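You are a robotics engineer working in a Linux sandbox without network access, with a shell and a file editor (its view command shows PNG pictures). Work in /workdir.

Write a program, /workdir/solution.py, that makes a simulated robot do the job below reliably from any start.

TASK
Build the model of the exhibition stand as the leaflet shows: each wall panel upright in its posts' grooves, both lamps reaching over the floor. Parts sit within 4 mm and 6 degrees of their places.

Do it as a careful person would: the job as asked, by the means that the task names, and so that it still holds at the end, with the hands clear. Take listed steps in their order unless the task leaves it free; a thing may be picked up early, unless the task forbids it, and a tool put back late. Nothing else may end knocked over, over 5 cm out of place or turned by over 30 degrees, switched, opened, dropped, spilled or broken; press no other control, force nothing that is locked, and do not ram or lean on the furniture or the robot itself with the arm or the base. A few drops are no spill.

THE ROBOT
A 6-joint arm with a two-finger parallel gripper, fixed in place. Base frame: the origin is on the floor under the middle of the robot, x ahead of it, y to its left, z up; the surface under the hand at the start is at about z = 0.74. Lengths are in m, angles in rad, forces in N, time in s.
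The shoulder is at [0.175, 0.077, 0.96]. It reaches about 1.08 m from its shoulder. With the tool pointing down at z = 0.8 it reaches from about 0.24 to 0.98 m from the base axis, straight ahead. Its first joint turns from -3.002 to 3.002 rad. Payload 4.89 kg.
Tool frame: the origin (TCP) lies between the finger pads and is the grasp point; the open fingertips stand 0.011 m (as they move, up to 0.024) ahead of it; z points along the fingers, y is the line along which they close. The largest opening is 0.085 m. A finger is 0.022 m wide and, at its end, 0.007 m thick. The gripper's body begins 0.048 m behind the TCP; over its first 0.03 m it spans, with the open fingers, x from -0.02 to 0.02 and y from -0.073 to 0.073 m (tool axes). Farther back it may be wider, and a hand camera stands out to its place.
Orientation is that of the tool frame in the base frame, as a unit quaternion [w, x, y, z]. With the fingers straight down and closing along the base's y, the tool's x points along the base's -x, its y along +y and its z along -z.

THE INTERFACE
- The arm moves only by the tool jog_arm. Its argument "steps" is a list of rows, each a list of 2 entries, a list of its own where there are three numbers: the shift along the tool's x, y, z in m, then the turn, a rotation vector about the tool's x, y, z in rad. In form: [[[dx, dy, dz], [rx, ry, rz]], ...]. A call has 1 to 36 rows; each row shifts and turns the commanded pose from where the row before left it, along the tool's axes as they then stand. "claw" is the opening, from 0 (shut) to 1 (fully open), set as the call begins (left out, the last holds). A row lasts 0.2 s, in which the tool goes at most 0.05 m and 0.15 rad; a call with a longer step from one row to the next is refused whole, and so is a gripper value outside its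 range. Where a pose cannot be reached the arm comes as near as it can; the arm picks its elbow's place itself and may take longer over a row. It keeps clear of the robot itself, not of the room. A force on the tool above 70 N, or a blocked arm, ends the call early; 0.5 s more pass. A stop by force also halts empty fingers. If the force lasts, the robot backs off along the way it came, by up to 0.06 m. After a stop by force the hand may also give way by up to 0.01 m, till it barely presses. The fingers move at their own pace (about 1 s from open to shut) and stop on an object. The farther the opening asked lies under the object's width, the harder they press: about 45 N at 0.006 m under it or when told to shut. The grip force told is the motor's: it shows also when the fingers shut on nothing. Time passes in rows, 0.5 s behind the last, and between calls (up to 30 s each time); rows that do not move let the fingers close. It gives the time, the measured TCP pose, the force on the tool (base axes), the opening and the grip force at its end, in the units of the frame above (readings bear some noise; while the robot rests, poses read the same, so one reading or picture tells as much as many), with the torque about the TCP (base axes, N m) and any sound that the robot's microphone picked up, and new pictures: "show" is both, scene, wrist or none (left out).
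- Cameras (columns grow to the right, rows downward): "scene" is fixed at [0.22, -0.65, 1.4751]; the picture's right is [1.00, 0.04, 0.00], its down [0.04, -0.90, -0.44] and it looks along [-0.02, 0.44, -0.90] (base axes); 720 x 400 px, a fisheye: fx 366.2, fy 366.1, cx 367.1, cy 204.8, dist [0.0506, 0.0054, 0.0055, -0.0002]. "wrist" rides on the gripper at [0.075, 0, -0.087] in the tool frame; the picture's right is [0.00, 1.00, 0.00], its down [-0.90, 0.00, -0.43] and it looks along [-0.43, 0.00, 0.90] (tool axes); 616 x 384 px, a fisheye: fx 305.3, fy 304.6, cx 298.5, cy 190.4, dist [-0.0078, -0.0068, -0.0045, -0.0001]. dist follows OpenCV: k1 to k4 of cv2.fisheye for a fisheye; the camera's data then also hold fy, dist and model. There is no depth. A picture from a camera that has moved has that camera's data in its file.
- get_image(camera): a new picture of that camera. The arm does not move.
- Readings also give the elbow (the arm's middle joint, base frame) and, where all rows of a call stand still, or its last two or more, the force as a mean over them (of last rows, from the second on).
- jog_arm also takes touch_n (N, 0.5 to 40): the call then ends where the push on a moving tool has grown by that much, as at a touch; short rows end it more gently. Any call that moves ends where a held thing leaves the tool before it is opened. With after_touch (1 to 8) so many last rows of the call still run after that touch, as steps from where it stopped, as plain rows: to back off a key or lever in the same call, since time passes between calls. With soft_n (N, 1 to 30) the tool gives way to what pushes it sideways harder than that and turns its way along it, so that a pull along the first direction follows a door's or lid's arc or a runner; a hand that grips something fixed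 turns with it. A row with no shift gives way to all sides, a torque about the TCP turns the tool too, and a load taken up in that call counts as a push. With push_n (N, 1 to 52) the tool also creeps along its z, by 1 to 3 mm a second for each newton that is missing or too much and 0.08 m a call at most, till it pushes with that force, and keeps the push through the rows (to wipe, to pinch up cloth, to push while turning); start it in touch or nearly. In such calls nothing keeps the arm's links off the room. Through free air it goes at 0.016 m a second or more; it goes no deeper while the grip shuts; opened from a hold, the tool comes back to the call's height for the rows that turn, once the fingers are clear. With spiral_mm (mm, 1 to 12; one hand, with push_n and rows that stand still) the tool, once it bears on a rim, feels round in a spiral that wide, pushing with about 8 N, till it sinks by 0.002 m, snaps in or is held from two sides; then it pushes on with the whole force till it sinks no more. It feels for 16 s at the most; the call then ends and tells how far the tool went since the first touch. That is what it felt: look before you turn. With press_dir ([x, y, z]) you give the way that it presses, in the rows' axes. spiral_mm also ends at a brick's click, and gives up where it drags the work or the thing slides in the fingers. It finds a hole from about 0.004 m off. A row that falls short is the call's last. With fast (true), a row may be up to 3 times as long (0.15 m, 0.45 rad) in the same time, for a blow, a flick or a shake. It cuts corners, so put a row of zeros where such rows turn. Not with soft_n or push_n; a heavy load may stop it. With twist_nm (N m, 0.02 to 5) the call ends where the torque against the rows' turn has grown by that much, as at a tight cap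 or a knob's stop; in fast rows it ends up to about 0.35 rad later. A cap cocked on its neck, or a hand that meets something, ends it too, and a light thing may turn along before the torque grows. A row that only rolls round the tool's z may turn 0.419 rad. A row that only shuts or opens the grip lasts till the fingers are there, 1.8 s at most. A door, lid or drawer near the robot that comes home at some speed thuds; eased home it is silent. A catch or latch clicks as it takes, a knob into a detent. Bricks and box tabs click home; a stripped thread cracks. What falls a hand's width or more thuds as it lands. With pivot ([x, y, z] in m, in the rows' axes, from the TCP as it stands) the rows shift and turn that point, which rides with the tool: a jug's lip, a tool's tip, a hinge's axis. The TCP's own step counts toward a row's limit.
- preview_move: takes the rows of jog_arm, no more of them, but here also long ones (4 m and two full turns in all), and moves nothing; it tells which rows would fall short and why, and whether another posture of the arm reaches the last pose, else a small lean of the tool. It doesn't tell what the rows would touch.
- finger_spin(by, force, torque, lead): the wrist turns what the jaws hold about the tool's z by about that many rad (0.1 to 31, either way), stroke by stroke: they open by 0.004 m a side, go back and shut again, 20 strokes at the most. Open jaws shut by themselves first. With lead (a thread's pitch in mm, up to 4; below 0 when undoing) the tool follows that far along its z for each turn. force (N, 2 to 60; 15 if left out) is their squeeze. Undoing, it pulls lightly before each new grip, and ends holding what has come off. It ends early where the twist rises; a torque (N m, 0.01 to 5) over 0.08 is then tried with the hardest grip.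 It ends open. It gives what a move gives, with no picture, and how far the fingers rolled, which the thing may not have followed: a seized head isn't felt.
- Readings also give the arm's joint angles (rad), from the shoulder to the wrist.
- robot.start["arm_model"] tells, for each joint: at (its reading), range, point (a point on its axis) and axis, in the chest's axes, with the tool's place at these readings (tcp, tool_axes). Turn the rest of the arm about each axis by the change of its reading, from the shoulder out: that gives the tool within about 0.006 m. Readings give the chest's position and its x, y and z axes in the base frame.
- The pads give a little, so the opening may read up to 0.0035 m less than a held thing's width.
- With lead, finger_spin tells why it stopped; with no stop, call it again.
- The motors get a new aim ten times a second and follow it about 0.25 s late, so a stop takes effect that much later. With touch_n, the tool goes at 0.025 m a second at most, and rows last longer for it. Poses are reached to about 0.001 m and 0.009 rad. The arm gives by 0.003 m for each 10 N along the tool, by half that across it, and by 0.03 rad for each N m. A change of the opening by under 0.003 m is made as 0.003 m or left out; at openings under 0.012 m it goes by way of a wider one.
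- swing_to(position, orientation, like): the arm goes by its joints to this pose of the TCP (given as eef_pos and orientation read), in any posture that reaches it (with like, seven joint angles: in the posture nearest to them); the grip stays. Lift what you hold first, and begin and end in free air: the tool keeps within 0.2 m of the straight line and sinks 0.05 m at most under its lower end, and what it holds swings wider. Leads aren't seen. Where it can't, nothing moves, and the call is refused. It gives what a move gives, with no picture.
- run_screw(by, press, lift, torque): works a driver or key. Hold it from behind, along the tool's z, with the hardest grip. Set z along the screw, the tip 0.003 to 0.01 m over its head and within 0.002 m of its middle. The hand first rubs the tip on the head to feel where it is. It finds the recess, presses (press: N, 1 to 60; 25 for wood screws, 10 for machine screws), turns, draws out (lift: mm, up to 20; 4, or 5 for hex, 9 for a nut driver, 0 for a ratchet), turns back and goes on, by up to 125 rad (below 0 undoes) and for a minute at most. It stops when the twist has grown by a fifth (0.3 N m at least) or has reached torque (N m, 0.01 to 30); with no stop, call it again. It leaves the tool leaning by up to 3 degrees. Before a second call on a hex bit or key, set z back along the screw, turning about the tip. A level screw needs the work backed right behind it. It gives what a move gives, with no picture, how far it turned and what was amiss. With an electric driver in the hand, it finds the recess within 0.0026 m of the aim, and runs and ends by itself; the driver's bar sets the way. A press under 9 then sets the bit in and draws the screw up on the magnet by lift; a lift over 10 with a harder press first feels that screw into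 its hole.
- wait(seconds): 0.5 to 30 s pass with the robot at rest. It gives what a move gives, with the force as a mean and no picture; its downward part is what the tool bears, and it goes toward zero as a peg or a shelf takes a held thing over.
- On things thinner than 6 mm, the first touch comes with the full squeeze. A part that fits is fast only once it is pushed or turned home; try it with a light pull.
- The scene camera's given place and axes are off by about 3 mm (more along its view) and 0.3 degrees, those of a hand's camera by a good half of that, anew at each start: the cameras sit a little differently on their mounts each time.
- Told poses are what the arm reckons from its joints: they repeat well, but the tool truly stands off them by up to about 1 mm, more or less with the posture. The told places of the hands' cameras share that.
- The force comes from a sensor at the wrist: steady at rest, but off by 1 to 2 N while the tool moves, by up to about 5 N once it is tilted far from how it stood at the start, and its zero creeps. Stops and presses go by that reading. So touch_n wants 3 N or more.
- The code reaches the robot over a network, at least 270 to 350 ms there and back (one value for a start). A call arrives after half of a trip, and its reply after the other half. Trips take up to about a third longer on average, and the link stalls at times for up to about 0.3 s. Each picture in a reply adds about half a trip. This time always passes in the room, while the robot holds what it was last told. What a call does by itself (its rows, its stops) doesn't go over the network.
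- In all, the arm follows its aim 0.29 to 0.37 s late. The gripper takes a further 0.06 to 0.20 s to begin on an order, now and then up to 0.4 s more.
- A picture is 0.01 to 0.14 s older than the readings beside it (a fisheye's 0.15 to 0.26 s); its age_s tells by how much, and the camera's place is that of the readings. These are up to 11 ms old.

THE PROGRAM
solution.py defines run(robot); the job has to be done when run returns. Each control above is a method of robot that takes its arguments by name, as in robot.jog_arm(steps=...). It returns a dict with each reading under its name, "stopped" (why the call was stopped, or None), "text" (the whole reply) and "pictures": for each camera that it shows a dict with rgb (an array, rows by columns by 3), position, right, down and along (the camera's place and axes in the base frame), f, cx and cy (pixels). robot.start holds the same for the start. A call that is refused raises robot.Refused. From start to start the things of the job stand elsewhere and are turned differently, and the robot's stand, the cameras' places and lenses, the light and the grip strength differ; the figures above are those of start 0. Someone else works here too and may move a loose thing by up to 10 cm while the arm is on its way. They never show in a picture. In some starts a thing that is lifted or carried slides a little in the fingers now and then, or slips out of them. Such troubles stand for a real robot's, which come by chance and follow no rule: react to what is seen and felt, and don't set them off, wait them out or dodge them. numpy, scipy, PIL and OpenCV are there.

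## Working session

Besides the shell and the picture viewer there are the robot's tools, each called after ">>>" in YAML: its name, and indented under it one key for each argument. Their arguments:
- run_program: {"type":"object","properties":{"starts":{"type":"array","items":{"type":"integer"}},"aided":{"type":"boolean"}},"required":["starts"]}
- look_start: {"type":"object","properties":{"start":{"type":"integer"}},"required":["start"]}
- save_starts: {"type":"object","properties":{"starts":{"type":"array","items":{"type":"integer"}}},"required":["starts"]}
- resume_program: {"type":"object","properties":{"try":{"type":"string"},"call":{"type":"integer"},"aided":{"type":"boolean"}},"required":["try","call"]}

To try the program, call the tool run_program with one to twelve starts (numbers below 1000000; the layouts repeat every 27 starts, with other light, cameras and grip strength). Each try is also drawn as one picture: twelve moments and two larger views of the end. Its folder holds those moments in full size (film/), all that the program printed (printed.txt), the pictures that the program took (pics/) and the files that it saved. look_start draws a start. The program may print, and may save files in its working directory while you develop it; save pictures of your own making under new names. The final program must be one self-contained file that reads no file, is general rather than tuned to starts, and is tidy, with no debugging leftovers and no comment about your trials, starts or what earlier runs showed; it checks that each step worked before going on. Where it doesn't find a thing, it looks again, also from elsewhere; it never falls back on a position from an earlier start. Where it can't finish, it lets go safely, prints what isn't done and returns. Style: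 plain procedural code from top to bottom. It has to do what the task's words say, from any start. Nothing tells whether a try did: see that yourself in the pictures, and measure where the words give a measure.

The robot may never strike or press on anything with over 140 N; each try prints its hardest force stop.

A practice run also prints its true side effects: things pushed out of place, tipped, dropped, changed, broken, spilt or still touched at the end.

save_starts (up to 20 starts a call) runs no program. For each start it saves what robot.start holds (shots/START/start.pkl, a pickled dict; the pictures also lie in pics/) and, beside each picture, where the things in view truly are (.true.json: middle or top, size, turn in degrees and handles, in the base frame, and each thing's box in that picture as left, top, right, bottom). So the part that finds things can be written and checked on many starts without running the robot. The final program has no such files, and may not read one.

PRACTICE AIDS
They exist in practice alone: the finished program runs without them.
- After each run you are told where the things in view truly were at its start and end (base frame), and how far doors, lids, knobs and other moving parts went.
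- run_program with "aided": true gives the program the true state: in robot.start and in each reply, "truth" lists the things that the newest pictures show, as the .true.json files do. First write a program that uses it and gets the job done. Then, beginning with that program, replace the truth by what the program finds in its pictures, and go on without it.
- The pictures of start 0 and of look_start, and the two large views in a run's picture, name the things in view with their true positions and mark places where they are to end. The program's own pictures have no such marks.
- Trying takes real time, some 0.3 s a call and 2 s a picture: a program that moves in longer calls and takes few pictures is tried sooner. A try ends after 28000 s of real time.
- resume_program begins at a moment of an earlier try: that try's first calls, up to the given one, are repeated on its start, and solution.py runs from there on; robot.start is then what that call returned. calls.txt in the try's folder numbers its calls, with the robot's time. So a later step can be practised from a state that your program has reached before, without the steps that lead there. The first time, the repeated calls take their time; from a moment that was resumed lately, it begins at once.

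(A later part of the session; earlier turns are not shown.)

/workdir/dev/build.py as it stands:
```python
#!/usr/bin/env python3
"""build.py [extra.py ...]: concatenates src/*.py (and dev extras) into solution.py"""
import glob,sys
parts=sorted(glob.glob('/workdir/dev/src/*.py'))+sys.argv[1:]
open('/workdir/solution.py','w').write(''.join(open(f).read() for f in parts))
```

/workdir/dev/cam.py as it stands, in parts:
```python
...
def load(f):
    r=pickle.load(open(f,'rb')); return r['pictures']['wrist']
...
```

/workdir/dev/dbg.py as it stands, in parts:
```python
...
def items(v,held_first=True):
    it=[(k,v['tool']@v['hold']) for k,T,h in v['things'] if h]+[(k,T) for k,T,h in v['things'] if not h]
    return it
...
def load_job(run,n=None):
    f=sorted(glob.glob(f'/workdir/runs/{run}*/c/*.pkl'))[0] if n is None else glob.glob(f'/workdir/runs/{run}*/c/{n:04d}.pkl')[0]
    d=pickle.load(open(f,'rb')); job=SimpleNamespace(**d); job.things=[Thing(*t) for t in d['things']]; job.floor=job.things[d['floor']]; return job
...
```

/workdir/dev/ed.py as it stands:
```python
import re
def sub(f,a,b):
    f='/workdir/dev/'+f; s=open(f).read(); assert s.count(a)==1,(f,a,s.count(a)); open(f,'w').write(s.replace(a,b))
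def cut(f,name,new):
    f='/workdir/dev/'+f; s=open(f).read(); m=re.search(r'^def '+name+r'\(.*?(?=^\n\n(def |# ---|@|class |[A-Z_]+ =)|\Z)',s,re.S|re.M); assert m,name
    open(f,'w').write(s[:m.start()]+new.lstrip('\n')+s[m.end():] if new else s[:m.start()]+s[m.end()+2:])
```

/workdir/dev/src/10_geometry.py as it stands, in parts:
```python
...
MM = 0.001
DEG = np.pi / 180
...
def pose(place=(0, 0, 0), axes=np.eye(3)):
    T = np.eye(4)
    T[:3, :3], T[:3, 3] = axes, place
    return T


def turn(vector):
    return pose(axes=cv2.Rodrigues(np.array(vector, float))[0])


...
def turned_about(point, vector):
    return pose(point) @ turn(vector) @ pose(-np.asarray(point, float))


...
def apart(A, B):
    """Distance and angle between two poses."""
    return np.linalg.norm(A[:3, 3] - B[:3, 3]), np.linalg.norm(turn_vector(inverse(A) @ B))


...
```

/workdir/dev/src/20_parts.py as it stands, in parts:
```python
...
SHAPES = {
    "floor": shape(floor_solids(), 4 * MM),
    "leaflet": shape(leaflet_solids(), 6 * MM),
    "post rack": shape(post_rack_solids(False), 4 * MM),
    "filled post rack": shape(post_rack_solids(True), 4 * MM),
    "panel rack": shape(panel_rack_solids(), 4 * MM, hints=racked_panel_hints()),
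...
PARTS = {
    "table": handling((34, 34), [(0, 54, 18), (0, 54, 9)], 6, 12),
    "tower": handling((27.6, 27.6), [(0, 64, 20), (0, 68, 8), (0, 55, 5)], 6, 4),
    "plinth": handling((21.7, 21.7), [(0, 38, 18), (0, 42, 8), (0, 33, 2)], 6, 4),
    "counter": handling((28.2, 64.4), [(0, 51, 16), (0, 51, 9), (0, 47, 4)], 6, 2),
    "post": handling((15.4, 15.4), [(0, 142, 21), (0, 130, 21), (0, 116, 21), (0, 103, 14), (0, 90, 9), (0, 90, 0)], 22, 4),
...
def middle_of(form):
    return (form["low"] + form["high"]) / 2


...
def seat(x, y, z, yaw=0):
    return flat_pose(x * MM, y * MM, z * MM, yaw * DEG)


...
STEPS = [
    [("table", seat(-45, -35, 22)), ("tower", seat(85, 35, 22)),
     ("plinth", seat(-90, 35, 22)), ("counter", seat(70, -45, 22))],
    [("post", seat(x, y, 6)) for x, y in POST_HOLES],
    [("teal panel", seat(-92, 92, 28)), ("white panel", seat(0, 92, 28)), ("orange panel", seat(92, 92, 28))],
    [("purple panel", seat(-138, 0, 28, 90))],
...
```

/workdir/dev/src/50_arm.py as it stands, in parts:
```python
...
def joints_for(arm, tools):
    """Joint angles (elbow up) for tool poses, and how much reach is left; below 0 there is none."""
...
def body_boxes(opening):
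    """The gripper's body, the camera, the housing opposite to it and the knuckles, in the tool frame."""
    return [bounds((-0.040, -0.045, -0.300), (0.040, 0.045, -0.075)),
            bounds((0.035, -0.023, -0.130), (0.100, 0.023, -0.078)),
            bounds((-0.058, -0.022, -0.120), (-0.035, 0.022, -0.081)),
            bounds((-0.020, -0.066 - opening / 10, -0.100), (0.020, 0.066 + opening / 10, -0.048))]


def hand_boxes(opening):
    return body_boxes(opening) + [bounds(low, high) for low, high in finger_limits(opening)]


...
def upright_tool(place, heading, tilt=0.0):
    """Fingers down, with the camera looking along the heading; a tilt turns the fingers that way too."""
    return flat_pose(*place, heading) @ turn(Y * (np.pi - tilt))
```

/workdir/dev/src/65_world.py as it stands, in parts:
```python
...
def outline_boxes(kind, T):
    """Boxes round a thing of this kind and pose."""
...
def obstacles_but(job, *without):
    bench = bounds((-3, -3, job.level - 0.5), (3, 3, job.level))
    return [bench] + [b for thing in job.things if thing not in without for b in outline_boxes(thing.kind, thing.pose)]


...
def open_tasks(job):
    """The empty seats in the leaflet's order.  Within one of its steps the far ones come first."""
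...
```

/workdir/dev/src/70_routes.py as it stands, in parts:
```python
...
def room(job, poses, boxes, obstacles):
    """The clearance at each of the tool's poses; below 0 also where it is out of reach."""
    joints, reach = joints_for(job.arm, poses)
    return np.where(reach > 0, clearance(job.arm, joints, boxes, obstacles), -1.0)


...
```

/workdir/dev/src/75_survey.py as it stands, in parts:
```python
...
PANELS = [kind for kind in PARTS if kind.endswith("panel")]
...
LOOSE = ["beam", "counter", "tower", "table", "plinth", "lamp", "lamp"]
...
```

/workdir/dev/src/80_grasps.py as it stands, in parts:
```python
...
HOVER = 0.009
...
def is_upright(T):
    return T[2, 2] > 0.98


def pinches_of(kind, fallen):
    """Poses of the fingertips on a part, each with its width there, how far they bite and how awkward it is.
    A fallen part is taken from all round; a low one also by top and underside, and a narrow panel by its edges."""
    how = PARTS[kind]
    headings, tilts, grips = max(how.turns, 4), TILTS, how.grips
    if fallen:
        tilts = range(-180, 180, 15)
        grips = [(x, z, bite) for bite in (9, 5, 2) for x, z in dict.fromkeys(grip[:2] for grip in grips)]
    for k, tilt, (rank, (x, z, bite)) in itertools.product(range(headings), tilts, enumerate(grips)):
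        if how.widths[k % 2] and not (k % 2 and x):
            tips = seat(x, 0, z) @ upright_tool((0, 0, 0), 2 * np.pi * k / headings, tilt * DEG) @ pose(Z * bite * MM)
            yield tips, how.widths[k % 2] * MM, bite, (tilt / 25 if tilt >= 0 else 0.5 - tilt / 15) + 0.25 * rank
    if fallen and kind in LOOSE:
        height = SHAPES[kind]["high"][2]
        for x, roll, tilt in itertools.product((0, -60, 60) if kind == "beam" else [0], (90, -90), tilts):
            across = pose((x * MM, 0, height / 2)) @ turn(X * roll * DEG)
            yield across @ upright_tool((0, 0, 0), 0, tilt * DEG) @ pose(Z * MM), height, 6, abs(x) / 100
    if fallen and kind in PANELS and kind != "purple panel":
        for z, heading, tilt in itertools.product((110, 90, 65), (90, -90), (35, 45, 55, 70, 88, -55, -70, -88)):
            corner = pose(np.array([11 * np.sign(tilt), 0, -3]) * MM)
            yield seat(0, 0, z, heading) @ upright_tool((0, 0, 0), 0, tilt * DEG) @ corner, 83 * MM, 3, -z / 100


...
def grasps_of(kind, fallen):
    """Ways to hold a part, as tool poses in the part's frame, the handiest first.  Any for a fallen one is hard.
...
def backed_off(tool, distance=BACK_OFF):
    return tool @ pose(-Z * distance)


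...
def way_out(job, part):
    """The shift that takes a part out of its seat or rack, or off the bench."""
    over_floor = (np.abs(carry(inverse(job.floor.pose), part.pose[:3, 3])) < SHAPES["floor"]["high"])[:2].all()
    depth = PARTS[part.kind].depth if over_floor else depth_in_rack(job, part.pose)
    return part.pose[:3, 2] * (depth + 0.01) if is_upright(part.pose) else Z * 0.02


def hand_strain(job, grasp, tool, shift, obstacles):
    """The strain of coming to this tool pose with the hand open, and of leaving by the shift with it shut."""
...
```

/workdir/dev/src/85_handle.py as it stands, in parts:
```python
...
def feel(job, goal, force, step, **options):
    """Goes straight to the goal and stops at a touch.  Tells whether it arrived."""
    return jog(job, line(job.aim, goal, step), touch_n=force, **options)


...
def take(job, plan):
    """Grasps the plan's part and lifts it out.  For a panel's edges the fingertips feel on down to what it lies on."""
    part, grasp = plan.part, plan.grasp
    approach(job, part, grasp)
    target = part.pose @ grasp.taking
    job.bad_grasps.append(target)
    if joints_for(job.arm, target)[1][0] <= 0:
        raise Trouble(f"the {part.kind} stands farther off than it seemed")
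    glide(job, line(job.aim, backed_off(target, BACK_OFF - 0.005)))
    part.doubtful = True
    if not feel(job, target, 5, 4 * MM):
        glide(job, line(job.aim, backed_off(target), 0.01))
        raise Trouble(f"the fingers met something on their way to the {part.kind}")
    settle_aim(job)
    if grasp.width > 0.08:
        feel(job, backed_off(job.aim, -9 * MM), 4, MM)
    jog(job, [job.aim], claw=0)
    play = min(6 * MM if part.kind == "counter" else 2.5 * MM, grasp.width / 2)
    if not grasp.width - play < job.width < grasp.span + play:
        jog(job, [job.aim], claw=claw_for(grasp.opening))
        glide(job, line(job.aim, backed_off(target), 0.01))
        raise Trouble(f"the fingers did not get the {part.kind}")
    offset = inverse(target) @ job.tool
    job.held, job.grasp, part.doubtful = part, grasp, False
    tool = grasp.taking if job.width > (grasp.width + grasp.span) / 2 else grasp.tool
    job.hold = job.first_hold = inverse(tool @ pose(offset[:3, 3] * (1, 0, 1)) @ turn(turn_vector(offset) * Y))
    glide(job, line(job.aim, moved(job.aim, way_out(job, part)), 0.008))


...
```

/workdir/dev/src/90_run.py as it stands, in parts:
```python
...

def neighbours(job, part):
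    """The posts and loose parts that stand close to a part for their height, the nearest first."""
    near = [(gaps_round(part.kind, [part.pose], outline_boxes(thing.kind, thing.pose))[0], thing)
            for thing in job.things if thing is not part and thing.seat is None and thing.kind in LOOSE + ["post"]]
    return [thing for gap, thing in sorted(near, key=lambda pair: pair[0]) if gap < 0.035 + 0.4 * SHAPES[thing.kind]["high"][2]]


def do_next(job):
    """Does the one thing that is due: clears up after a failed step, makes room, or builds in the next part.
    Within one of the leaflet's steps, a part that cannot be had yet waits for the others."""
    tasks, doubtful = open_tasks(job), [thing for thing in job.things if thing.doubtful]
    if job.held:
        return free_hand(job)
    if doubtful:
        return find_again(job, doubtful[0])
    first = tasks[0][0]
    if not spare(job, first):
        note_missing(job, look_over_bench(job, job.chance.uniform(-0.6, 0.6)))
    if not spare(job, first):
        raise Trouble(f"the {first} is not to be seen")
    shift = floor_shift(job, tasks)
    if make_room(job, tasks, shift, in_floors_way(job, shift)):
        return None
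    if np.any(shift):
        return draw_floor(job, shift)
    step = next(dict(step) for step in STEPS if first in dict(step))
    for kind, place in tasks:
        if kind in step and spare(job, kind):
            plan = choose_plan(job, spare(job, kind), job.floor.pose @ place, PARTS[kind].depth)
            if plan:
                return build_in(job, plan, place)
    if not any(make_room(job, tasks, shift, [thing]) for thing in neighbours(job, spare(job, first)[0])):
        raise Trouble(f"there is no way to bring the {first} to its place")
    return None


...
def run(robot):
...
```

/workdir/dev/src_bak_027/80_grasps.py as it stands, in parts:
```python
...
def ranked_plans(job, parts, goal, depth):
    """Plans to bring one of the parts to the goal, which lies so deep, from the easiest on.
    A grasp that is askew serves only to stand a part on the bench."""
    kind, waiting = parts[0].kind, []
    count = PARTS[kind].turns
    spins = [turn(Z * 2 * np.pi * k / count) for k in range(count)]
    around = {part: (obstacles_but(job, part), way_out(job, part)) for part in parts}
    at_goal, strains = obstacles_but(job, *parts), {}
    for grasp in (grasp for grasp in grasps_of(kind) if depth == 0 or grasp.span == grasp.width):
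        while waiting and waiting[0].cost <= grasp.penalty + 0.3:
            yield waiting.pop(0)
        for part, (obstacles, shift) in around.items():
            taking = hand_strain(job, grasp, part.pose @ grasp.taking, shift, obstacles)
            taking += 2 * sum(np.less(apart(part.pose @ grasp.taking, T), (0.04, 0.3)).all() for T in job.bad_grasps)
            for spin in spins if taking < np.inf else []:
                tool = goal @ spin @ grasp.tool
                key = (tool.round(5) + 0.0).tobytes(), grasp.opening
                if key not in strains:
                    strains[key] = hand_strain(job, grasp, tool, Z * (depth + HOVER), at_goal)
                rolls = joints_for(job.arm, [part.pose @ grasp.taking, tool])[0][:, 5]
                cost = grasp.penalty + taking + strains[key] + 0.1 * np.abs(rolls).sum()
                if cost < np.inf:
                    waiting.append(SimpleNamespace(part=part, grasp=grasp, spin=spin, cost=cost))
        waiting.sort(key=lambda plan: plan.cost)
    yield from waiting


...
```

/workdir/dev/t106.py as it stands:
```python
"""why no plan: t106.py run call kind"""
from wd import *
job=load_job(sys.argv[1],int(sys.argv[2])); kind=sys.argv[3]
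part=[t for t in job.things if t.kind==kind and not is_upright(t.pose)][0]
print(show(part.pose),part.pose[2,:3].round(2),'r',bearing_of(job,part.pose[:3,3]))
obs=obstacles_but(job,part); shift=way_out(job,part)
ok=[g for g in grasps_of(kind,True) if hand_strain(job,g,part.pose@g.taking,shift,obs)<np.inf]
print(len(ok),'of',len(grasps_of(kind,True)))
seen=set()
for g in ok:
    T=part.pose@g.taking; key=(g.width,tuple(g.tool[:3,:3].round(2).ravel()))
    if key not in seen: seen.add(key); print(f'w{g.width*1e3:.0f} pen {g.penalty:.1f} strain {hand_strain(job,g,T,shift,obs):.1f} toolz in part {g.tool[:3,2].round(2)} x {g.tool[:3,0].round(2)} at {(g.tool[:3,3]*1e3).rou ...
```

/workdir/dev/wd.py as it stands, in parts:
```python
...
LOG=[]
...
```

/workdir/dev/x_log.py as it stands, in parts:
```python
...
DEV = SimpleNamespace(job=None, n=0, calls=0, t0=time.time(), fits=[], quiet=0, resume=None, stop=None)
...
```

```bash
cd /workdir/dev; pkill -f t102.py; cat > t111.py <<'E'
from wd import *
import cProfile,pstats
job=load_job(sys.argv[1],int(sys.argv[2])); kind=sys.argv[3]
part=[t for t in job.things if t.kind==kind and t.seat is None and (kind=='beam' or not is_upright(t.pose))][0]
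if kind=='beam': part.pose=part.pose@turned_about(middle_of(SHAPES['beam']),X*np.pi); part.pose[2,3]=job.level+.022
tasks=open_tasks(job); first=[i for i,(k,p) in enumerate(tasks) if any(k in dict(s) and kind in dict(s) for s in STEPS)][0]
skip=[p for k,p in tasks[:first]]; ot=dbg.open_tasks; dbg.open_tasks=lambda j:[(k,p) for k,p in ot(j) if not any(p is q for q in skip)]
for t in job.things:
    if t is not part and t.kind in PARTS and not is_upright(t.pose) and t.kind not in [k for k,p in tasks[first:]]: print('ghost',t.kind)
sd=dbg.set_down
def sd2(job,goal): LOG.append(f'[w{job.plan.grasp.width*1e3:.0f} up{goal[2,2]:.1f}]'); sd(job,goal)
dbg.set_down=sd2
def go():
    for k in range(int(sys.argv[4])):
        t=time.time()
        if part.seat is None:
            try: do_next(job)
            except Trouble as e: LOG.append('NO'); break
            finally: print(*LOG,round(time.time()-t),'s',flush=True); LOG.clear()
    print('OK' if part.seat is not None else '--')
if len(sys.argv)>5:
    cProfile.run('go()','/tmp/p'); pstats.Stats('/tmp/p').sort_stats('cumtime').print_stats(18)
else: go()
E
OMP_NUM_THREADS=1 timeout 500 python3 t111.py 038_start354 145 tower 1 p > o1.txt 2>&1 & OMP_NUM_THREADS=1 timeout 500 python3 t111.py 038_start357 135 plinth 3 > o2.txt 2>&1; wait; cut -c1-150 o1.txt; cat o2.txt
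```

```text
[w15 up1.0] ASIDE:post0.0 226 s
--
Thu Dec 31 16:53:26 2026    /tmp/p

         121119334 function calls (121118376 primitive calls) in 226.201 seconds

   Ordered by: cumulative time
   List reduced from 261 to 18 due to restriction <18>

   ncalls  tottime  percall  cumtime  percall filename:lineno(function)
        1    0.000    0.000  226.201  226.201 {built-in method builtins.exec}
        1    0.000    0.000  226.201  226.201 <string>:1(<module>)
        1    0.000    0.000  226.201  226.201 /workdir/dev/t111.py:13(go)
        1    0.000    0.000  226.200  226.200 /workdir/dev/src/90_run.py:12(do_next)
        3    0.000    0.000  224.725   74.908 /workdir/dev/src/87_ahead.py:103(make_room)
      458    3.161    0.007  224.697    0.491 /workdir/dev/src/80_grasps.py:102(ranked_plans)
  730/400    0.009    0.000  223.239    0.558 {built-in method builtins.next}
      289    0.009    0.000  223.236    0.772 /workdir/dev/src/87_ahead.py:8(easiest)
        5    0.002    0.000  212.957   42.591 /workdir/dev/src/87_ahead.py:84(plan_aside)
   242464    3.216    0.000  156.202    0.001 /workdir/dev/src/80_grasps.py:92(hand_strain)
  324/105    0.000    0.000  148.456    1.414 {built-in method builtins.any}
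        3    0.000    0.000  148.455   49.485 /workdir/dev/src/90_run.py:36(<genexpr>)
   168249    1.069    0.000  118.782    0.001 /workdir/dev/src/80_grasps.py:61(strain)
    91100    3.909    0.000   84.201    0.001 /workdir/dev/src/50_arm.py:133(clearance)
    93882   18.754    0.000   64.615    0.001 /workdir/dev/src/50_arm.py:114(gaps)
   216010    0.965    0.000   53.625    0.000 {built-in method builtins.sum}
   648030    2.186    0.000   52.661    0.000 /workdir/dev/src/80_grasps.py:116(<genexpr>)
   432095    2.613    0.000   49.486    0.000 /workdir/dev/src/10_geometry.py:74(apart)


[w15 up1.0] ASIDE:post1.8 134 s
[w15 up1.0] ASIDE:post0.2 127 s
[w15 up1.0] ASIDE:post0.0 102 s
--
```

```bash
cd /workdir/dev; cat > e_.py <<'E'
from ed import *
cut('src/80_grasps.py','ranked_plans','''
def grasps_with_room(job, kind, fallen, poses, obstacles):
    """The grasps that leave room for the arm and the gripper's body on a part with any of these poses."""
    grasps = grasps_of(kind, fallen)
    tools = np.array([grasp.taking for grasp in grasps])
    free = np.max([room(job, T @ tools, body_boxes(0), obstacles) for T in poses], axis=0) if fallen else np.ones(len(tools))
    return list(itertools.compress(grasps, free > 0))


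def ranked_plans(job, parts, goal, depth):
    """Plans to bring one of the parts to the goal, which lies so deep, from the easiest on.
    A grasp that is askew serves only to stand a part on the bench."""
    kind, waiting = parts[0].kind, []
    count = PARTS[kind].turns
    spins = [turn(Z * 2 * np.pi * k / count) for k in range(count if is_upright(goal) else 1)]
    around = {part: (obstacles_but(job, part), way_out(job, part)) for part in parts}
    at_goal, strains = obstacles_but(job, *parts), {}
    fallen = not any(is_upright(part.pose) for part in parts)
    grasps = [grasp for grasp in grasps_of(kind, fallen) if depth == 0 or grasp.span == grasp.width]
    for poses in ([part.pose for part in parts], [goal @ spin for spin in spins]) if fallen else []:
        grasps = with_room(job, grasps, poses, at_goal)
    for grasp in grasps:
        while waiting and waiting[0].cost <= grasp.penalty + 0.3:
            yield waiting.pop(0)
        for part, (obstacles, shift) in around.items():
            taking = hand_strain(job, grasp, part.pose @ grasp.taking, shift, obstacles)
            taking += 2 * sum(np.less(apart(part.pose @ grasp.taking, T), (0.04, 0.3)).all() for T in job.bad_grasps)
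            for spin in spins if taking < np.inf else []:
                tool = goal @ spin @ grasp.tool
                key = (tool.round(5) + 0.0).tobytes(), grasp.opening
                if key not in strains:
                    strains[key] = hand_strain(job, grasp, tool, Z * (depth + HOVER), at_goal)
                rolls = joints_for(job.arm, [part.pose @ grasp.taking, tool])[0][:, 5]
                cost = grasp.penalty + taking + strains[key] + 0.1 * np.abs(rolls).sum()
                if cost < np.inf:
                    waiting.append(SimpleNamespace(part=part, grasp=grasp, spin=spin, cost=cost))
        waiting.sort(key=lambda plan: plan.cost)
    yield from waiting
''')
cut('src/80_grasps.py','grasps_with_room','''
def with_room(job, grasps, poses, obstacles):
    """A quick sifting: the grasps that leave room for the arm and the gripper's body at any of a part's poses."""
    tools = np.array([grasp.tool for grasp in grasps]).reshape(-1, 4, 4)
    free = [room(job, T @ tools, body_boxes(0), obstacles) > 0 for T in poses if grasps]
    return list(itertools.compress(grasps, np.any(free, axis=0))) if grasps else []
''')
cut('src/90_run.py','neighbours','''
def blockers(job, part):
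    """The posts and loose parts that keep the hand from a part, those first that block the most grasps."""
    movable = [thing for thing in job.things if thing is not part and thing.seat is None and thing.kind in LOOSE + ["post"]]
    grasps = with_room(job, grasps_of(part.kind, not is_upright(part.pose)), [part.pose], obstacles_but(job, part, *movable))
    tools = [part.pose @ grasp.tool for grasp in grasps] or [job.aim]
    blocked = {thing: (room(job, tools, hand_boxes(0.04), outline_boxes(thing.kind, thing.pose)) < 5 * MM).sum()
               for thing in movable}
    return sorted((thing for thing in movable if blocked[thing]), key=lambda thing: -blocked[thing])
''')
sub('src/90_run.py','for thing in neighbours(job,','for thing in blockers(job,')
E
python3 e_.py; OMP_NUM_THREADS=1 python3 t106.py 038_start354 145 tower;  OMP_NUM_THREADS=1 python3 t106.py 038_start357 135 plinth; OMP_NUM_THREADS=1 timeout 500 python3 t111.py 038_start354 145 tower 5 > o1.txt 2>&1 & OMP_NUM_THREADS=1 timeout 500 python3 t111.py 038_start357 135 plinth 3 > o2.txt 2>&1; wait; cut -c1-150 o1.txt; cat o2.txt
```

```text
[733.47 326.32 753.74] yaw -70.29 tilt [-53.94 -19.32] [0.   1.   0.01] r (np.float64(0.748364464150518), np.float64(0.4511954989646676))
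12 of 1640
w76 pen 5.5 strain 0.0 toolz in part [-0. -1.  0.] x [ 1. -0.  0.] at [ 0. 13. 38.] world z [-0.01 -0.01 -1.  ]
w76 pen 5.5 strain 0.0 toolz in part [-0.26 -0.97  0.  ] x [ 0.97 -0.26  0.  ] at [ 3. 13. 38.] world z [-0.09  0.24 -0.97]
w76 pen 5.5 strain 0.0 toolz in part [-0.5  -0.87  0.  ] x [ 0.87 -0.5   0.  ] at [ 7. 12. 38.] world z [-0.17  0.46 -0.87]
w76 pen 5.5 strain 0.8 toolz in part [-0.71 -0.71 -0.  ] x [-0.71  0.71  0.  ] at [ 9.  9. 38.] world z [-0.24  0.66 -0.71]
w76 pen 5.5 strain 0.0 toolz in part [-0.5  -0.87 -0.  ] x [-0.87  0.5   0.  ] at [ 7. 12. 38.] world z [-0.17  0.46 -0.87]
w76 pen 5.5 strain 0.0 toolz in part [-0.26 -0.97 -0.  ] x [-0.97  0.26  0.  ] at [ 3. 13. 38.] world z [-0.09  0.24 -0.97]
[382.37 650.86 752.22] yaw 129.45 tilt [44.21 36.44] [ 0.07  1.   -0.01] r (np.float64(0.726319607498659), np.float64(1.110912992438225))
6 of 1824
w51 pen 5.0 strain 0.2 toolz in part [ 0.26 -0.97  0.  ] x [ 0.97  0.26 -0.  ] at [-5. 19. 26.] world z [-0.21  0.24 -0.95]
w51 pen 5.0 strain 0.0 toolz in part [-0.26 -0.97 -0.  ] x [-0.97  0.26  0.  ] at [ 5. 19. 26.] world z [ 0.11 -0.16 -0.98]
w51 pen 5.0 strain 0.0 toolz in part [ 0. -1. -0.] x [-1. -0. -0.] at [-0. 20. 26.] world z [-0.05  0.04 -1.  ]
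[w15 up1.0] ASIDE:post1.8 60 s
[w15 up1.0] ASIDE:post0.1 43 s
[w15 up1.0] ASIDE:post0.2 46 s
[w15 up1.0] ASIDE:post0.0 53 s
[w22 up1.0] ASIDE:lamp0.6 63 s
--
NO 21 s
--
```

```bash
cd /workdir/dev; cat > e_.py <<'E'
from ed import *
sub('src/80_grasps.py','for k in range(count if is_upright(goal) else 1)]','for k in range(count)]')
E
python3 e_.py; OMP_NUM_THREADS=1 timeout 500 python3 t111.py 038_start354 145 tower 5 > o1.txt 2>&1 & (OMP_NUM_THREADS=1 timeout 250 python3 t111.py 038_start357 135 plinth 3;  OMP_NUM_THREADS=1 timeout 300 python3 t111.py 038_start357 794 beam 4) > o2.txt 2>&1; wait; cut -c1-150 o1.txt; cat o2.txt
```

```text
[w76 up0.0] ASIDE:towe5.7 15 s
[w28 up1.0] ASIDE:towe9.6 16 s
3 s
OK
[w51 up0.0] ASIDE:plin5.2 18 s
[w22 up1.0] ASIDE:plin10.5 18 s
5 s
OK
ghost plinth
ghost lamp
[w10 up0.0] ASIDE:beam14.7 29 s
[w10 up1.0] ASIDE:beam5.5 10 s
0 s
OK
```

```bash
cd /workdir/dev; cat > e_.py <<'E'
from ed import *
sub('src/80_grasps.py','''    if fallen and kind in PANELS and kind != "purple panel":
        for z, heading, tilt in itertools.product((110, 90, 65), (90, -90), (35, 45, 55, 70, 88, -55, -70, -88)):
            corner = pose(np.array([11 * np.sign(tilt), 0, -3]) * MM)
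            yield seat(0, 0, z, heading) @ upright_tool((0, 0, 0), 0, tilt * DEG) @ corner, 83 * MM, 3, -z / 100
''','')
sub('src/80_grasps.py','a low one also by top and underside, and a narrow panel by its edges.','a low one also by its top and underside.')
sub('src/85_handle.py','''    if grasp.width > 0.08:
        feel(job, backed_off(job.aim, -9 * MM), 4, MM)
''','')
sub('src/85_handle.py',"  For a panel's edges the fingertips feel on down to what it lies on.","")
E
python3 e_.py; cat > x_res.py <<'E'
CASES={'/workdir/runs/038_start354/c/0145.pkl':'tower','/workdir/runs/038_start357/c/0135.pkl':'plinth','/workdir/runs/038_start357/c/0794.pkl':'beam'}
_run2=run
def run(robot):
    DEV.resume=min(CASES,key=lambda f:np.linalg.norm(pickle.load(open(f,'rb'))['tool'][:3,3]-robot.start['eef_pos']))
    kind=CASES[DEV.resume]; ot=open_tasks; sp=spare
    globals()['open_tasks']=lambda job:[t for t in ot(job) if t[0]==kind or kind!='beam']
    DEV.stop=lambda job: kind not in [k for k,_ in ot(job)] and not any(t.doubtful for t in job.things) or DEV.calls>int(DEV.resume[-8:-4])+220
    _r=restore
    def r2(robot,f):
        job=_r(robot,f)
        for t in job.things:
            if t.kind==kind: t.doubtful=True
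        return job
    globals()['restore']=r2
    _run2(robot)
E
python3 build.py x_log.py x_res.py; ls ../runs/038_start354/c/0145.pkl ../runs/038_start357/c/0135.pkl ../runs/038_start357/c/0794.pkl
```

```text
../runs/038_start354/c/0145.pkl
../runs/038_start357/c/0135.pkl
../runs/038_start357/c/0794.pkl
```

>>> resume_program:
  try: "038_start354"
  call: 145

```text
start 354: the program ran to its end; ended at 791 s after 52 calls; force stops 0; side effects: none; picture: runs/039_start354/film.png
truly, at the start (base frame, m): model floor middle [0.546, 0.585, 0.754], turned -51.0 degrees; grooved post middle [0.668, 0.414, 0.821], turned -45.0 degrees; grooved post middle [0.704, 0.378, 0.821], turned -45.0 degrees; grooved post middle [0.704, 0.449, 0.821], turned -45.0 degrees; grooved post middle [0.739, 0.414, 0.821], turned -45.0 degrees; grooved post middle [0.739, 0.484, 0.821], turned -45.0 degrees; grooved post middle [0.774, 0.449, 0.821], turned -45.0 degrees; white wall panel middle [0.206, 0.73, 0.804], turned -45.0 degrees; orange wall panel middle [0.249, 0.772, 0.804], turned -45.0 degrees; teal wall panel middle [0.291, 0.815, 0.804], turned -45.0 degrees; purple wall panel middle [0.331, 0.854, 0.804], turned -45.0 degrees; model counter middle [0.856, 0.273, 0.766], turned 77.0 degrees; model plinth middle [0.549, 0.297, 0.765], turned -75.0 degrees; model tower middle [0.729, 0.225, 0.778], turned 142.0 degrees; model table middle [0.5, 0.378, 0.769], turned -73.0 degrees; fascia beam middle [0.317, 0.516, 0.751], turned 138.0 degrees
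truly, at the end (base frame, m): model floor middle [0.546, 0.585, 0.754], turned -51.0 degrees; grooved post middle [0.668, 0.414, 0.821], turned -45.0 degrees; grooved post middle [0.482, 0.316, 0.817], turned -63.0 degrees; grooved post middle [0.704, 0.449, 0.821], turned -45.0 degrees; grooved post middle [0.739, 0.414, 0.821], turned -45.0 degrees; grooved post middle [0.739, 0.484, 0.821], turned -45.0 degrees; grooved post middle [0.774, 0.449, 0.821], turned -45.0 degrees; white wall panel middle [0.206, 0.73, 0.804], turned -45.0 degrees; orange wall panel middle [0.249, 0.772, 0.804], turned -45.0 degrees; teal wall panel middle [0.291, 0.815, 0.804], turned -45.0 degrees; purple wall panel middle [0.331, 0.854, 0.804], turned -45.0 degrees; model counter middle [0.555, 0.502, 0.788], turned -51.0 degrees; model plinth middle [0.516, 0.676, 0.787], turned 39.0 degrees; model tower middle [0.627, 0.541, 0.8], turned -51.0 degrees; model table middle [0.49, 0.597, 0.791], turned -42.0 degrees; fascia beam middle [0.317, 0.516, 0.751], turned 138.0 degrees
```

>>> resume_program:
  try: "038_start357"
  call: 135

```text
start 357: the program ran to its end; ended at 747 s after 57 calls; force stops 0; side effects: none; picture: runs/040_start357/film.png
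truly, at the start (base frame, m): model floor middle [0.594, 0.594, 0.754], turned -47.0 degrees; grooved post middle [0.739, 0.414, 0.821], turned -45.0 degrees; grooved post middle [0.774, 0.378, 0.821], turned -45.0 degrees; grooved post middle [0.774, 0.449, 0.821], turned -45.0 degrees; grooved post middle [0.81, 0.414, 0.821], turned -45.0 degrees; grooved post middle [0.81, 0.484, 0.821], turned -45.0 degrees; grooved post middle [0.845, 0.449, 0.821], turned -45.0 degrees; white wall panel middle [0.277, 0.73, 0.804], turned -45.0 degrees; orange wall panel middle [0.32, 0.772, 0.804], turned -45.0 degrees; teal wall panel middle [0.362, 0.815, 0.804], turned -45.0 degrees; purple wall panel middle [0.402, 0.854, 0.804], turned -45.0 degrees; model counter middle [0.667, 0.337, 0.766], turned -105.0 degrees; model plinth middle [0.406, 0.54, 0.765], turned 35.0 degrees; model tower middle [0.933, 0.423, 0.778], turned -50.0 degrees; model table middle [0.513, 0.428, 0.769], turned 136.0 degrees; fascia beam middle [0.436, 0.434, 0.751], turned -46.0 degrees
truly, at the end (base frame, m): model floor middle [0.567, 0.564, 0.754], turned -47.0 degrees; grooved post middle [0.739, 0.414, 0.821], turned -45.0 degrees; grooved post middle [0.774, 0.378, 0.821], turned -45.0 degrees; grooved post middle [0.774, 0.449, 0.821], turned -45.0 degrees; grooved post middle [0.81, 0.414, 0.821], turned -45.0 degrees; grooved post middle [0.81, 0.484, 0.821], turned -45.0 degrees; grooved post middle [0.845, 0.449, 0.821], turned -45.0 degrees; white wall panel middle [0.277, 0.73, 0.804], turned -45.0 degrees; orange wall panel middle [0.32, 0.772, 0.804], turned -45.0 degrees; teal wall panel middle [0.362, 0.815, 0.804], turned -45.0 degrees; purple wall panel middle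 [0.402, 0.854, 0.804], turned -45.0 degrees; model counter middle [0.583, 0.483, 0.788], turned 133.0 degrees; model plinth middle [0.531, 0.654, 0.787], turned -47.0 degrees; model tower middle [0.651, 0.527, 0.8], turned 44.0 degrees; model table middle [0.511, 0.573, 0.791], turned 174.0 degrees; fascia beam middle [0.436, 0.434, 0.751], turned -46.0 degrees
```

>>> resume_program:
  try: "038_start357"
  call: 794

```text
start 357: the program ran to its end; ended at 2992 s after 112 calls; force stops 0; side effects: none; picture: runs/041_start357/film.png
truly, at the start (base frame, m): model floor middle [0.594, 0.594, 0.754], turned -47.0 degrees; grooved post middle [0.739, 0.414, 0.821], turned -45.0 degrees; grooved post middle [0.774, 0.378, 0.821], turned -45.0 degrees; grooved post middle [0.774, 0.449, 0.821], turned -45.0 degrees; grooved post middle [0.81, 0.414, 0.821], turned -45.0 degrees; grooved post middle [0.81, 0.484, 0.821], turned -45.0 degrees; grooved post middle [0.845, 0.449, 0.821], turned -45.0 degrees; white wall panel middle [0.277, 0.73, 0.804], turned -45.0 degrees; orange wall panel middle [0.32, 0.772, 0.804], turned -45.0 degrees; teal wall panel middle [0.362, 0.815, 0.804], turned -45.0 degrees; purple wall panel middle [0.402, 0.854, 0.804], turned -45.0 degrees; model counter middle [0.667, 0.337, 0.766], turned -105.0 degrees; model plinth middle [0.406, 0.54, 0.765], turned 35.0 degrees; model tower middle [0.933, 0.423, 0.778], turned -50.0 degrees; model table middle [0.513, 0.428, 0.769], turned 136.0 degrees; fascia beam middle [0.436, 0.434, 0.751], turned -46.0 degrees
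truly, at the end (base frame, m): model floor middle [0.567, 0.565, 0.754], turned -47.0 degrees; grooved post middle [0.729, 0.528, 0.823], turned 133.0 degrees; grooved post middle [0.603, 0.661, 0.823], turned -47.0 degrees; grooved post middle [0.539, 0.728, 0.823], turned -47.0 degrees; grooved post middle [0.666, 0.594, 0.823], turned -47.0 degrees; grooved post middle [0.411, 0.605, 0.845], turned 133.0 degrees; grooved post middle [0.778, 0.543, 0.767], turned 41.0 degrees; white wall panel middle [0.277, 0.73, 0.804], turned -45.0 degrees; orange wall panel middle [0.32, 0.772, 0.804], turned -45.0 degrees; teal wall panel middle [0.362, 0.815, 0.804], turned -45.0 degrees; purple wall panel middle [0.402, 0.854, 0.804], turned -45.0 degrees; model counter middle [0.583, 0.483, 0.788], turned 133.0 degrees; model plinth middle [0.402, 0.667, 0.751], turned -142.0 degrees; model tower middle [0.651, 0.527, 0.8], turned 44.0 degrees; model table middle [0.511, 0.573, 0.791], turned 174.0 degrees; fascia beam middle [0.436, 0.434, 0.751], turned -46.0 degrees
Trouble: the floor is not to be seen.
Trouble: the floor is not to be seen.
Trouble: the floor is not to be seen.
Trouble: the floor is not to be seen.
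Trouble: the floor is not to be seen.
Not done: tower, post, post, post, post, post, post, teal panel, white panel, orange panel, purple panel, lamp, lamp, beam.
```

```bash
cd /workdir/runs; for d in 039* 040* 041*; do echo == $d; grep -E "POKE|TROUBLE|SET_DOWN|plan|STOPPED|SOUND|hold|END" $d/log.txt | cut -c1-120 | head -40; done
```

```text
== 039_start354
[149]   plan tower 5.8 [ 0.   13.34 38.  ] [90. -0. -0.] 0.085
[154]   SET_DOWN tower [753.3  99.7 753.8] yaw 130.6 tilt [43.5 37.3]
[158]   hold 0.82 [-0.16  0.18  1.45] [ 0.03  0.04 -0.15]
[163]   POKE tower True [ 0.18 -0.56  0.16] [-0.11 -0.01 -0.27] [0.9, -0.1, 1.0]
[166]   plan tower 9.7 [ 0.   18.63 65.76] [ 90.73  90.73 -52.38] 0.046
[171]   SET_DOWN tower [578.1 232.5 740. ] yaw 110.3 tilt [0. 0.]
[174]   hold 0.69 [-1.28 -0.01  0.58] [-0.45  1.87 -0.  ]
[177]   POKE tower True [0.53 0.14 0.25] [-0.12  0.21 -0.19] [1.1, 1.3, 1.9]
[180]   plan tower 0.2 [-0.    0.   67.51] [  0. 180.   0.] 0.046
[189]   hold 0.82 [-0.18  0.6  -0.51] [ 0.11  0.19 -0.03]
[195]   POKE tower True [ 0.27  0.33 -1.18] [-0.16  0.24 -0.21] [0.9, 0.9, 1.1]
[197] END 475
== 040_start357
[139]   plan plinth 5.2 [ 5.07 18.92 25.5 ] [ -15.7  -119.27  119.27] 0.069
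[148]   SET_DOWN plinth [605.  256.2 750.9] yaw 56.9 tilt [ 48.  -31.3]
[151]   hold 0.59 [-0.49  0.65  0.05] [ 1.48  2.99 -0.03]
[156]   POKE plinth True [0.04 1.17 0.26] [ 0.8   0.02 -0.62] [0.4, 0.3, 0.8]
[159]   plan plinth 10.4 [ 0.   15.46 53.46] [100.84 100.84 -41.77] 0.04
[164]   SET_DOWN plinth [626.4 302.2 740. ] yaw 110.0 tilt [0. 0.]
[167]   hold 0.62 [-0.66  0.33 -0.02] [ 0.13  0.11 -0.16]
[173]   POKE plinth True [ 0.71 -0.37  0.31] [ 0.6  -0.06  0.07] [-0.1, -0.6, 1.0]
[176]   plan plinth 0.2 [-0.    0.   43.87] [  0. 180.   0.] 0.04
[184]   hold 0.66 [ 0.02  0.36 -0.14] [ 0.18  0.03 -0.07]
[190]   POKE plinth True [-0.13  0.39 -0.19] [ 0.16  0.07 -0.09] [0.0, 0.6, 0.9]
[192] END 426
== 041_start357
[161]   plan tower 0.1 [-0.    0.   67.51] [  0. 180.   0.] 0.046
[168]   hold 0.73 [-1.    0.43  3.08] [ 0.32  1.22 -0.09]
[182]   TROUBLE in do_next the floor is not to be seen
[182]   SET_DOWN tower [652.7 525.7 762. ] yaw -46.2 tilt [-0.7  0.8]
[185]   hold 0.75 [0.78 0.08 1.53] [-0.21 -0.67  0.15]
[191]   POKE tower False [0.73 0.36 3.6 ] [-0.26  0.66  0.07] [0.1, 0.6, -0.3]
[194]   hold 0.79 [ 0.04  0.02 -0.02] [-0.03  0.03 -0.  ]
[198]   POKE tower True [-0.43  0.15 -2.26] [0.03 0.68 0.07] [0.1, 0.8, 0.3]
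[214]   TROUBLE in do_next the floor is not to be seen
[228]   TROUBLE in do_next the floor is not to be seen
[242]   TROUBLE in do_next the floor is not to be seen
[256]   TROUBLE in do_next the floor is not to be seen
[257] END 1440
```

```bash
cd /workdir/dev && ls src src_bak_036 && python3 build.py x_log.py && wc -l /workdir/solution.py && python3 -c "import ast;ast.parse(open('/workdir/solution.py').read())"; cat x_log.py | head -80
```

```text
src:
10_geometry.py
20_parts.py
30_camera.py
40_fit.py
45_search.py
47_calibrate.py
50_arm.py
60_moves.py
65_world.py
70_routes.py
72_fallen.py
75_survey.py
80_grasps.py
85_handle.py
87_ahead.py
90_run.py

src_bak_036:
10_geometry.py
20_parts.py
30_camera.py
40_fit.py
45_search.py
47_calibrate.py
50_arm.py
60_moves.py
65_world.py
70_routes.py
72_fallen.py
75_survey.py
80_grasps.py
85_handle.py
87_ahead.py
90_run.py
2178 /workdir/solution.py


# ======== dev logging
import pickle, time, os
np.set_printoptions(suppress=True, linewidth=220, precision=2)
DEV = SimpleNamespace(job=None, n=0, calls=0, t0=time.time(), fits=[], quiet=0, resume=None, stop=None)
def show(T): return f"{(T[:3,3]*1000).round(1)} yaw {yaw_of(T)/DEG:.1f} tilt {(T[:2,2]/DEG).round(1)}"
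def tw(T): return f"{(T[:3,3]*1000).round(2)} {(turn_vector(T)/DEG).round(2)}"
def P(*a): print(f"[{DEV.calls}]", *a, file=open('log.txt', 'a'))
class Counting:
    def __init__(s, r): s._r = r
    def __getattr__(s, k):
        v = getattr(s._r, k)
        if k in ('jog_arm', 'preview_move', 'wait', 'get_image'):
            def f(**kw):
                DEV.calls += 1
                r = v(**kw)
                if k == 'jog_arm':
                    print(DEV.calls, len(kw['steps']), {a: b for a, b in kw.items() if a != 'steps'}, r['eef_pos'], r['contact_force'], r['ft_torque'], r['grip_width'], (r['stopped'] or '')[:60], file=open('jogs.txt', 'a'))
                if k == 'jog_arm' and r['stopped'] and 'as much as was asked' not in r['stopped']: P('   STOPPED', r['stopped'], r['contact_force'], r['grip_width'])
                if k == 'jog_arm':
                    for l in r['text'].split('\n'):
                        if 'sound' in l or 'heard' in l or 'thud' in l: P('   SOUND', l)
                return r
            return f
        return v
def wrap(name, after=None, before=None):
    f = globals()[name]
    def g(*a, **k):
        b = before(*a, **k) if before else None
        try: r = f(*a, **k)
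        except Trouble as e:
            if name in ('do_next', 'survey', 'way_to', 'withdraw'): P('  TROUBLE in', name, e)
            raise
        if after: after(r, b, *a, **k)
        return r
    globals()[name] = g
def dump_view(v, job):
    d = {k: x for k, x in v.items() if isinstance(k, str) and k not in ('slopes', 'tones', 'rgb', 'truth')}
    d['png'] = cv2.imencode('.png', v['rgb'])[1]
    d['things'] = [(t.kind, t.pose.copy(), t is job.held) for t in job.things]; d['hold'] = getattr(job, 'hold', None); d['calls'] = DEV.calls
    d['truth'] = job.reply.get('truth'); d['reply'] = {k: x for k, x in job.reply.items() if k not in ('pictures', 'truth')}; d['cam'] = camera_pose(job.reply['pictures']['wrist'])
    os.makedirs('v', exist_ok=True); pickle.dump(d, open(f'v/{DEV.calls:04d}.pkl', 'wb'))
wrap('snap', lambda r, b, job, *a, **k: dump_view(r, job))
wrap('best_in', lambda r, b, job, views, kind, *a, **k: P('  best', kind, round(r[0], 2), show(r[1]) if r[1] is not None else ''))
wrap('calibrate', lambda r, b, *a: P('  calibrate', len(a[0]), show(r[0]), tw(r[1])))
def checkpoint(job):
    if job.held: return
    d = {k: v for k, v in vars(job).items() if k not in ('robot', 'reply', 'grasp')}
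    d['things'] = [(t.kind, t.pose, t.seat, t.doubtful, t.home) for t in job.things]; d['floor'] = job.things.index(job.floor)
    os.makedirs('c', exist_ok=True); pickle.dump(d, open(f'c/{DEV.calls:04d}.pkl', 'wb'))
def restore(robot, f):
    d = pickle.load(open(f, 'rb')); job = SimpleNamespace(**d); job.robot = robot
    job.things = [Thing(*t) for t in d['things']]; job.floor = job.things[d['floor']]; job.reply = robot.start
    DEV.calls = int(f[-8:-4]); return job
def _next(job):
    checkpoint(job); P('=====', [k for k, _ in open_tasks(job)][:1], 'held', job.held and job.held.kind, 'doubt', [t.kind for t in job.things if t.doubtful], round(time.time() - DEV.t0), 's')
    if DEV.stop and DEV.stop(job): raise SystemExit
wrap('do_next', None, _next)
wrap('take', lambda r, b, job, plan: P('  took', round(job.width * 1e3, 1), tw(job.grasp.tool @ job.hold)), lambda job, r: P('  plan', r.part.kind, round(float(r.cost), 1), tw(r.grasp.tool), round(r.grasp.opening, 3)))
wrap('way_to'); wrap('survey'); wrap('withdraw')
wrap('set_down', None, lambda job, goal: P('  SET_DOWN', job.held.kind, show(goal)))
wrap('draw_floor', lambda r, b, job, shift: P('  drawn', tw(job.floor.pose @ inverse(b)), show(job.floor.pose)), lambda job, shift: (P('  DRAW', shift * 1e3, show(job.floor.pose)), job.floor.pose)[1])
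wrap('confirm', lambda r, b, job, thing, views, *a: P('  confirm', thing.kind, len(views), round(r[0], 2), tw(inverse(thing.pose) @ r[1])))
wrap('measure_hold', lambda r, b, job, view, *a: P('  hold', np.round(r, 2), tw(job.hold @ inverse(b))), lambda job, view, *a: job.hold)
wrap('measure_floor', lambda r, b, job, view, place: P('  floor', r, round(DEV.agree, 2), tw(inverse(b) @ job.floor.pose @ place)), lambda job, view, place: job.floor.pose @ place)
wrap('measure_seat', lambda r, b, job, view, kind, place: place[2, 3] > 0.027 and P('  seat', tw(inverse(job.floor.pose @ place) @ r)))
wrap('steer', lambda r, b, job, wanted: P('  steer', DEV.calls - b, tw(inverse(wanted) @ job.tool @ job.hold)), lambda *a: DEV.calls)
wrap('poke', lambda r, b, job, goal, depth: P('  POKE', job.held.kind, r, tw(inverse(goal) @ job.tool @ job.hold), job.reply['contact_force']))
def _fit(r, b, *a, **k): DEV.agree = r[1]
wrap('fit', _fit)
_run = run
def run(robot):
    robot = Counting(robot)
    if DEV.resume:
        job = restore(robot, DEV.resume); globals()['begin'] = lambda r: job; globals()['survey'] = lambda j: None
    try: _run(robot)
    except SystemExit: pass
    P('END', round(time.time() - DEV.t0))
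```

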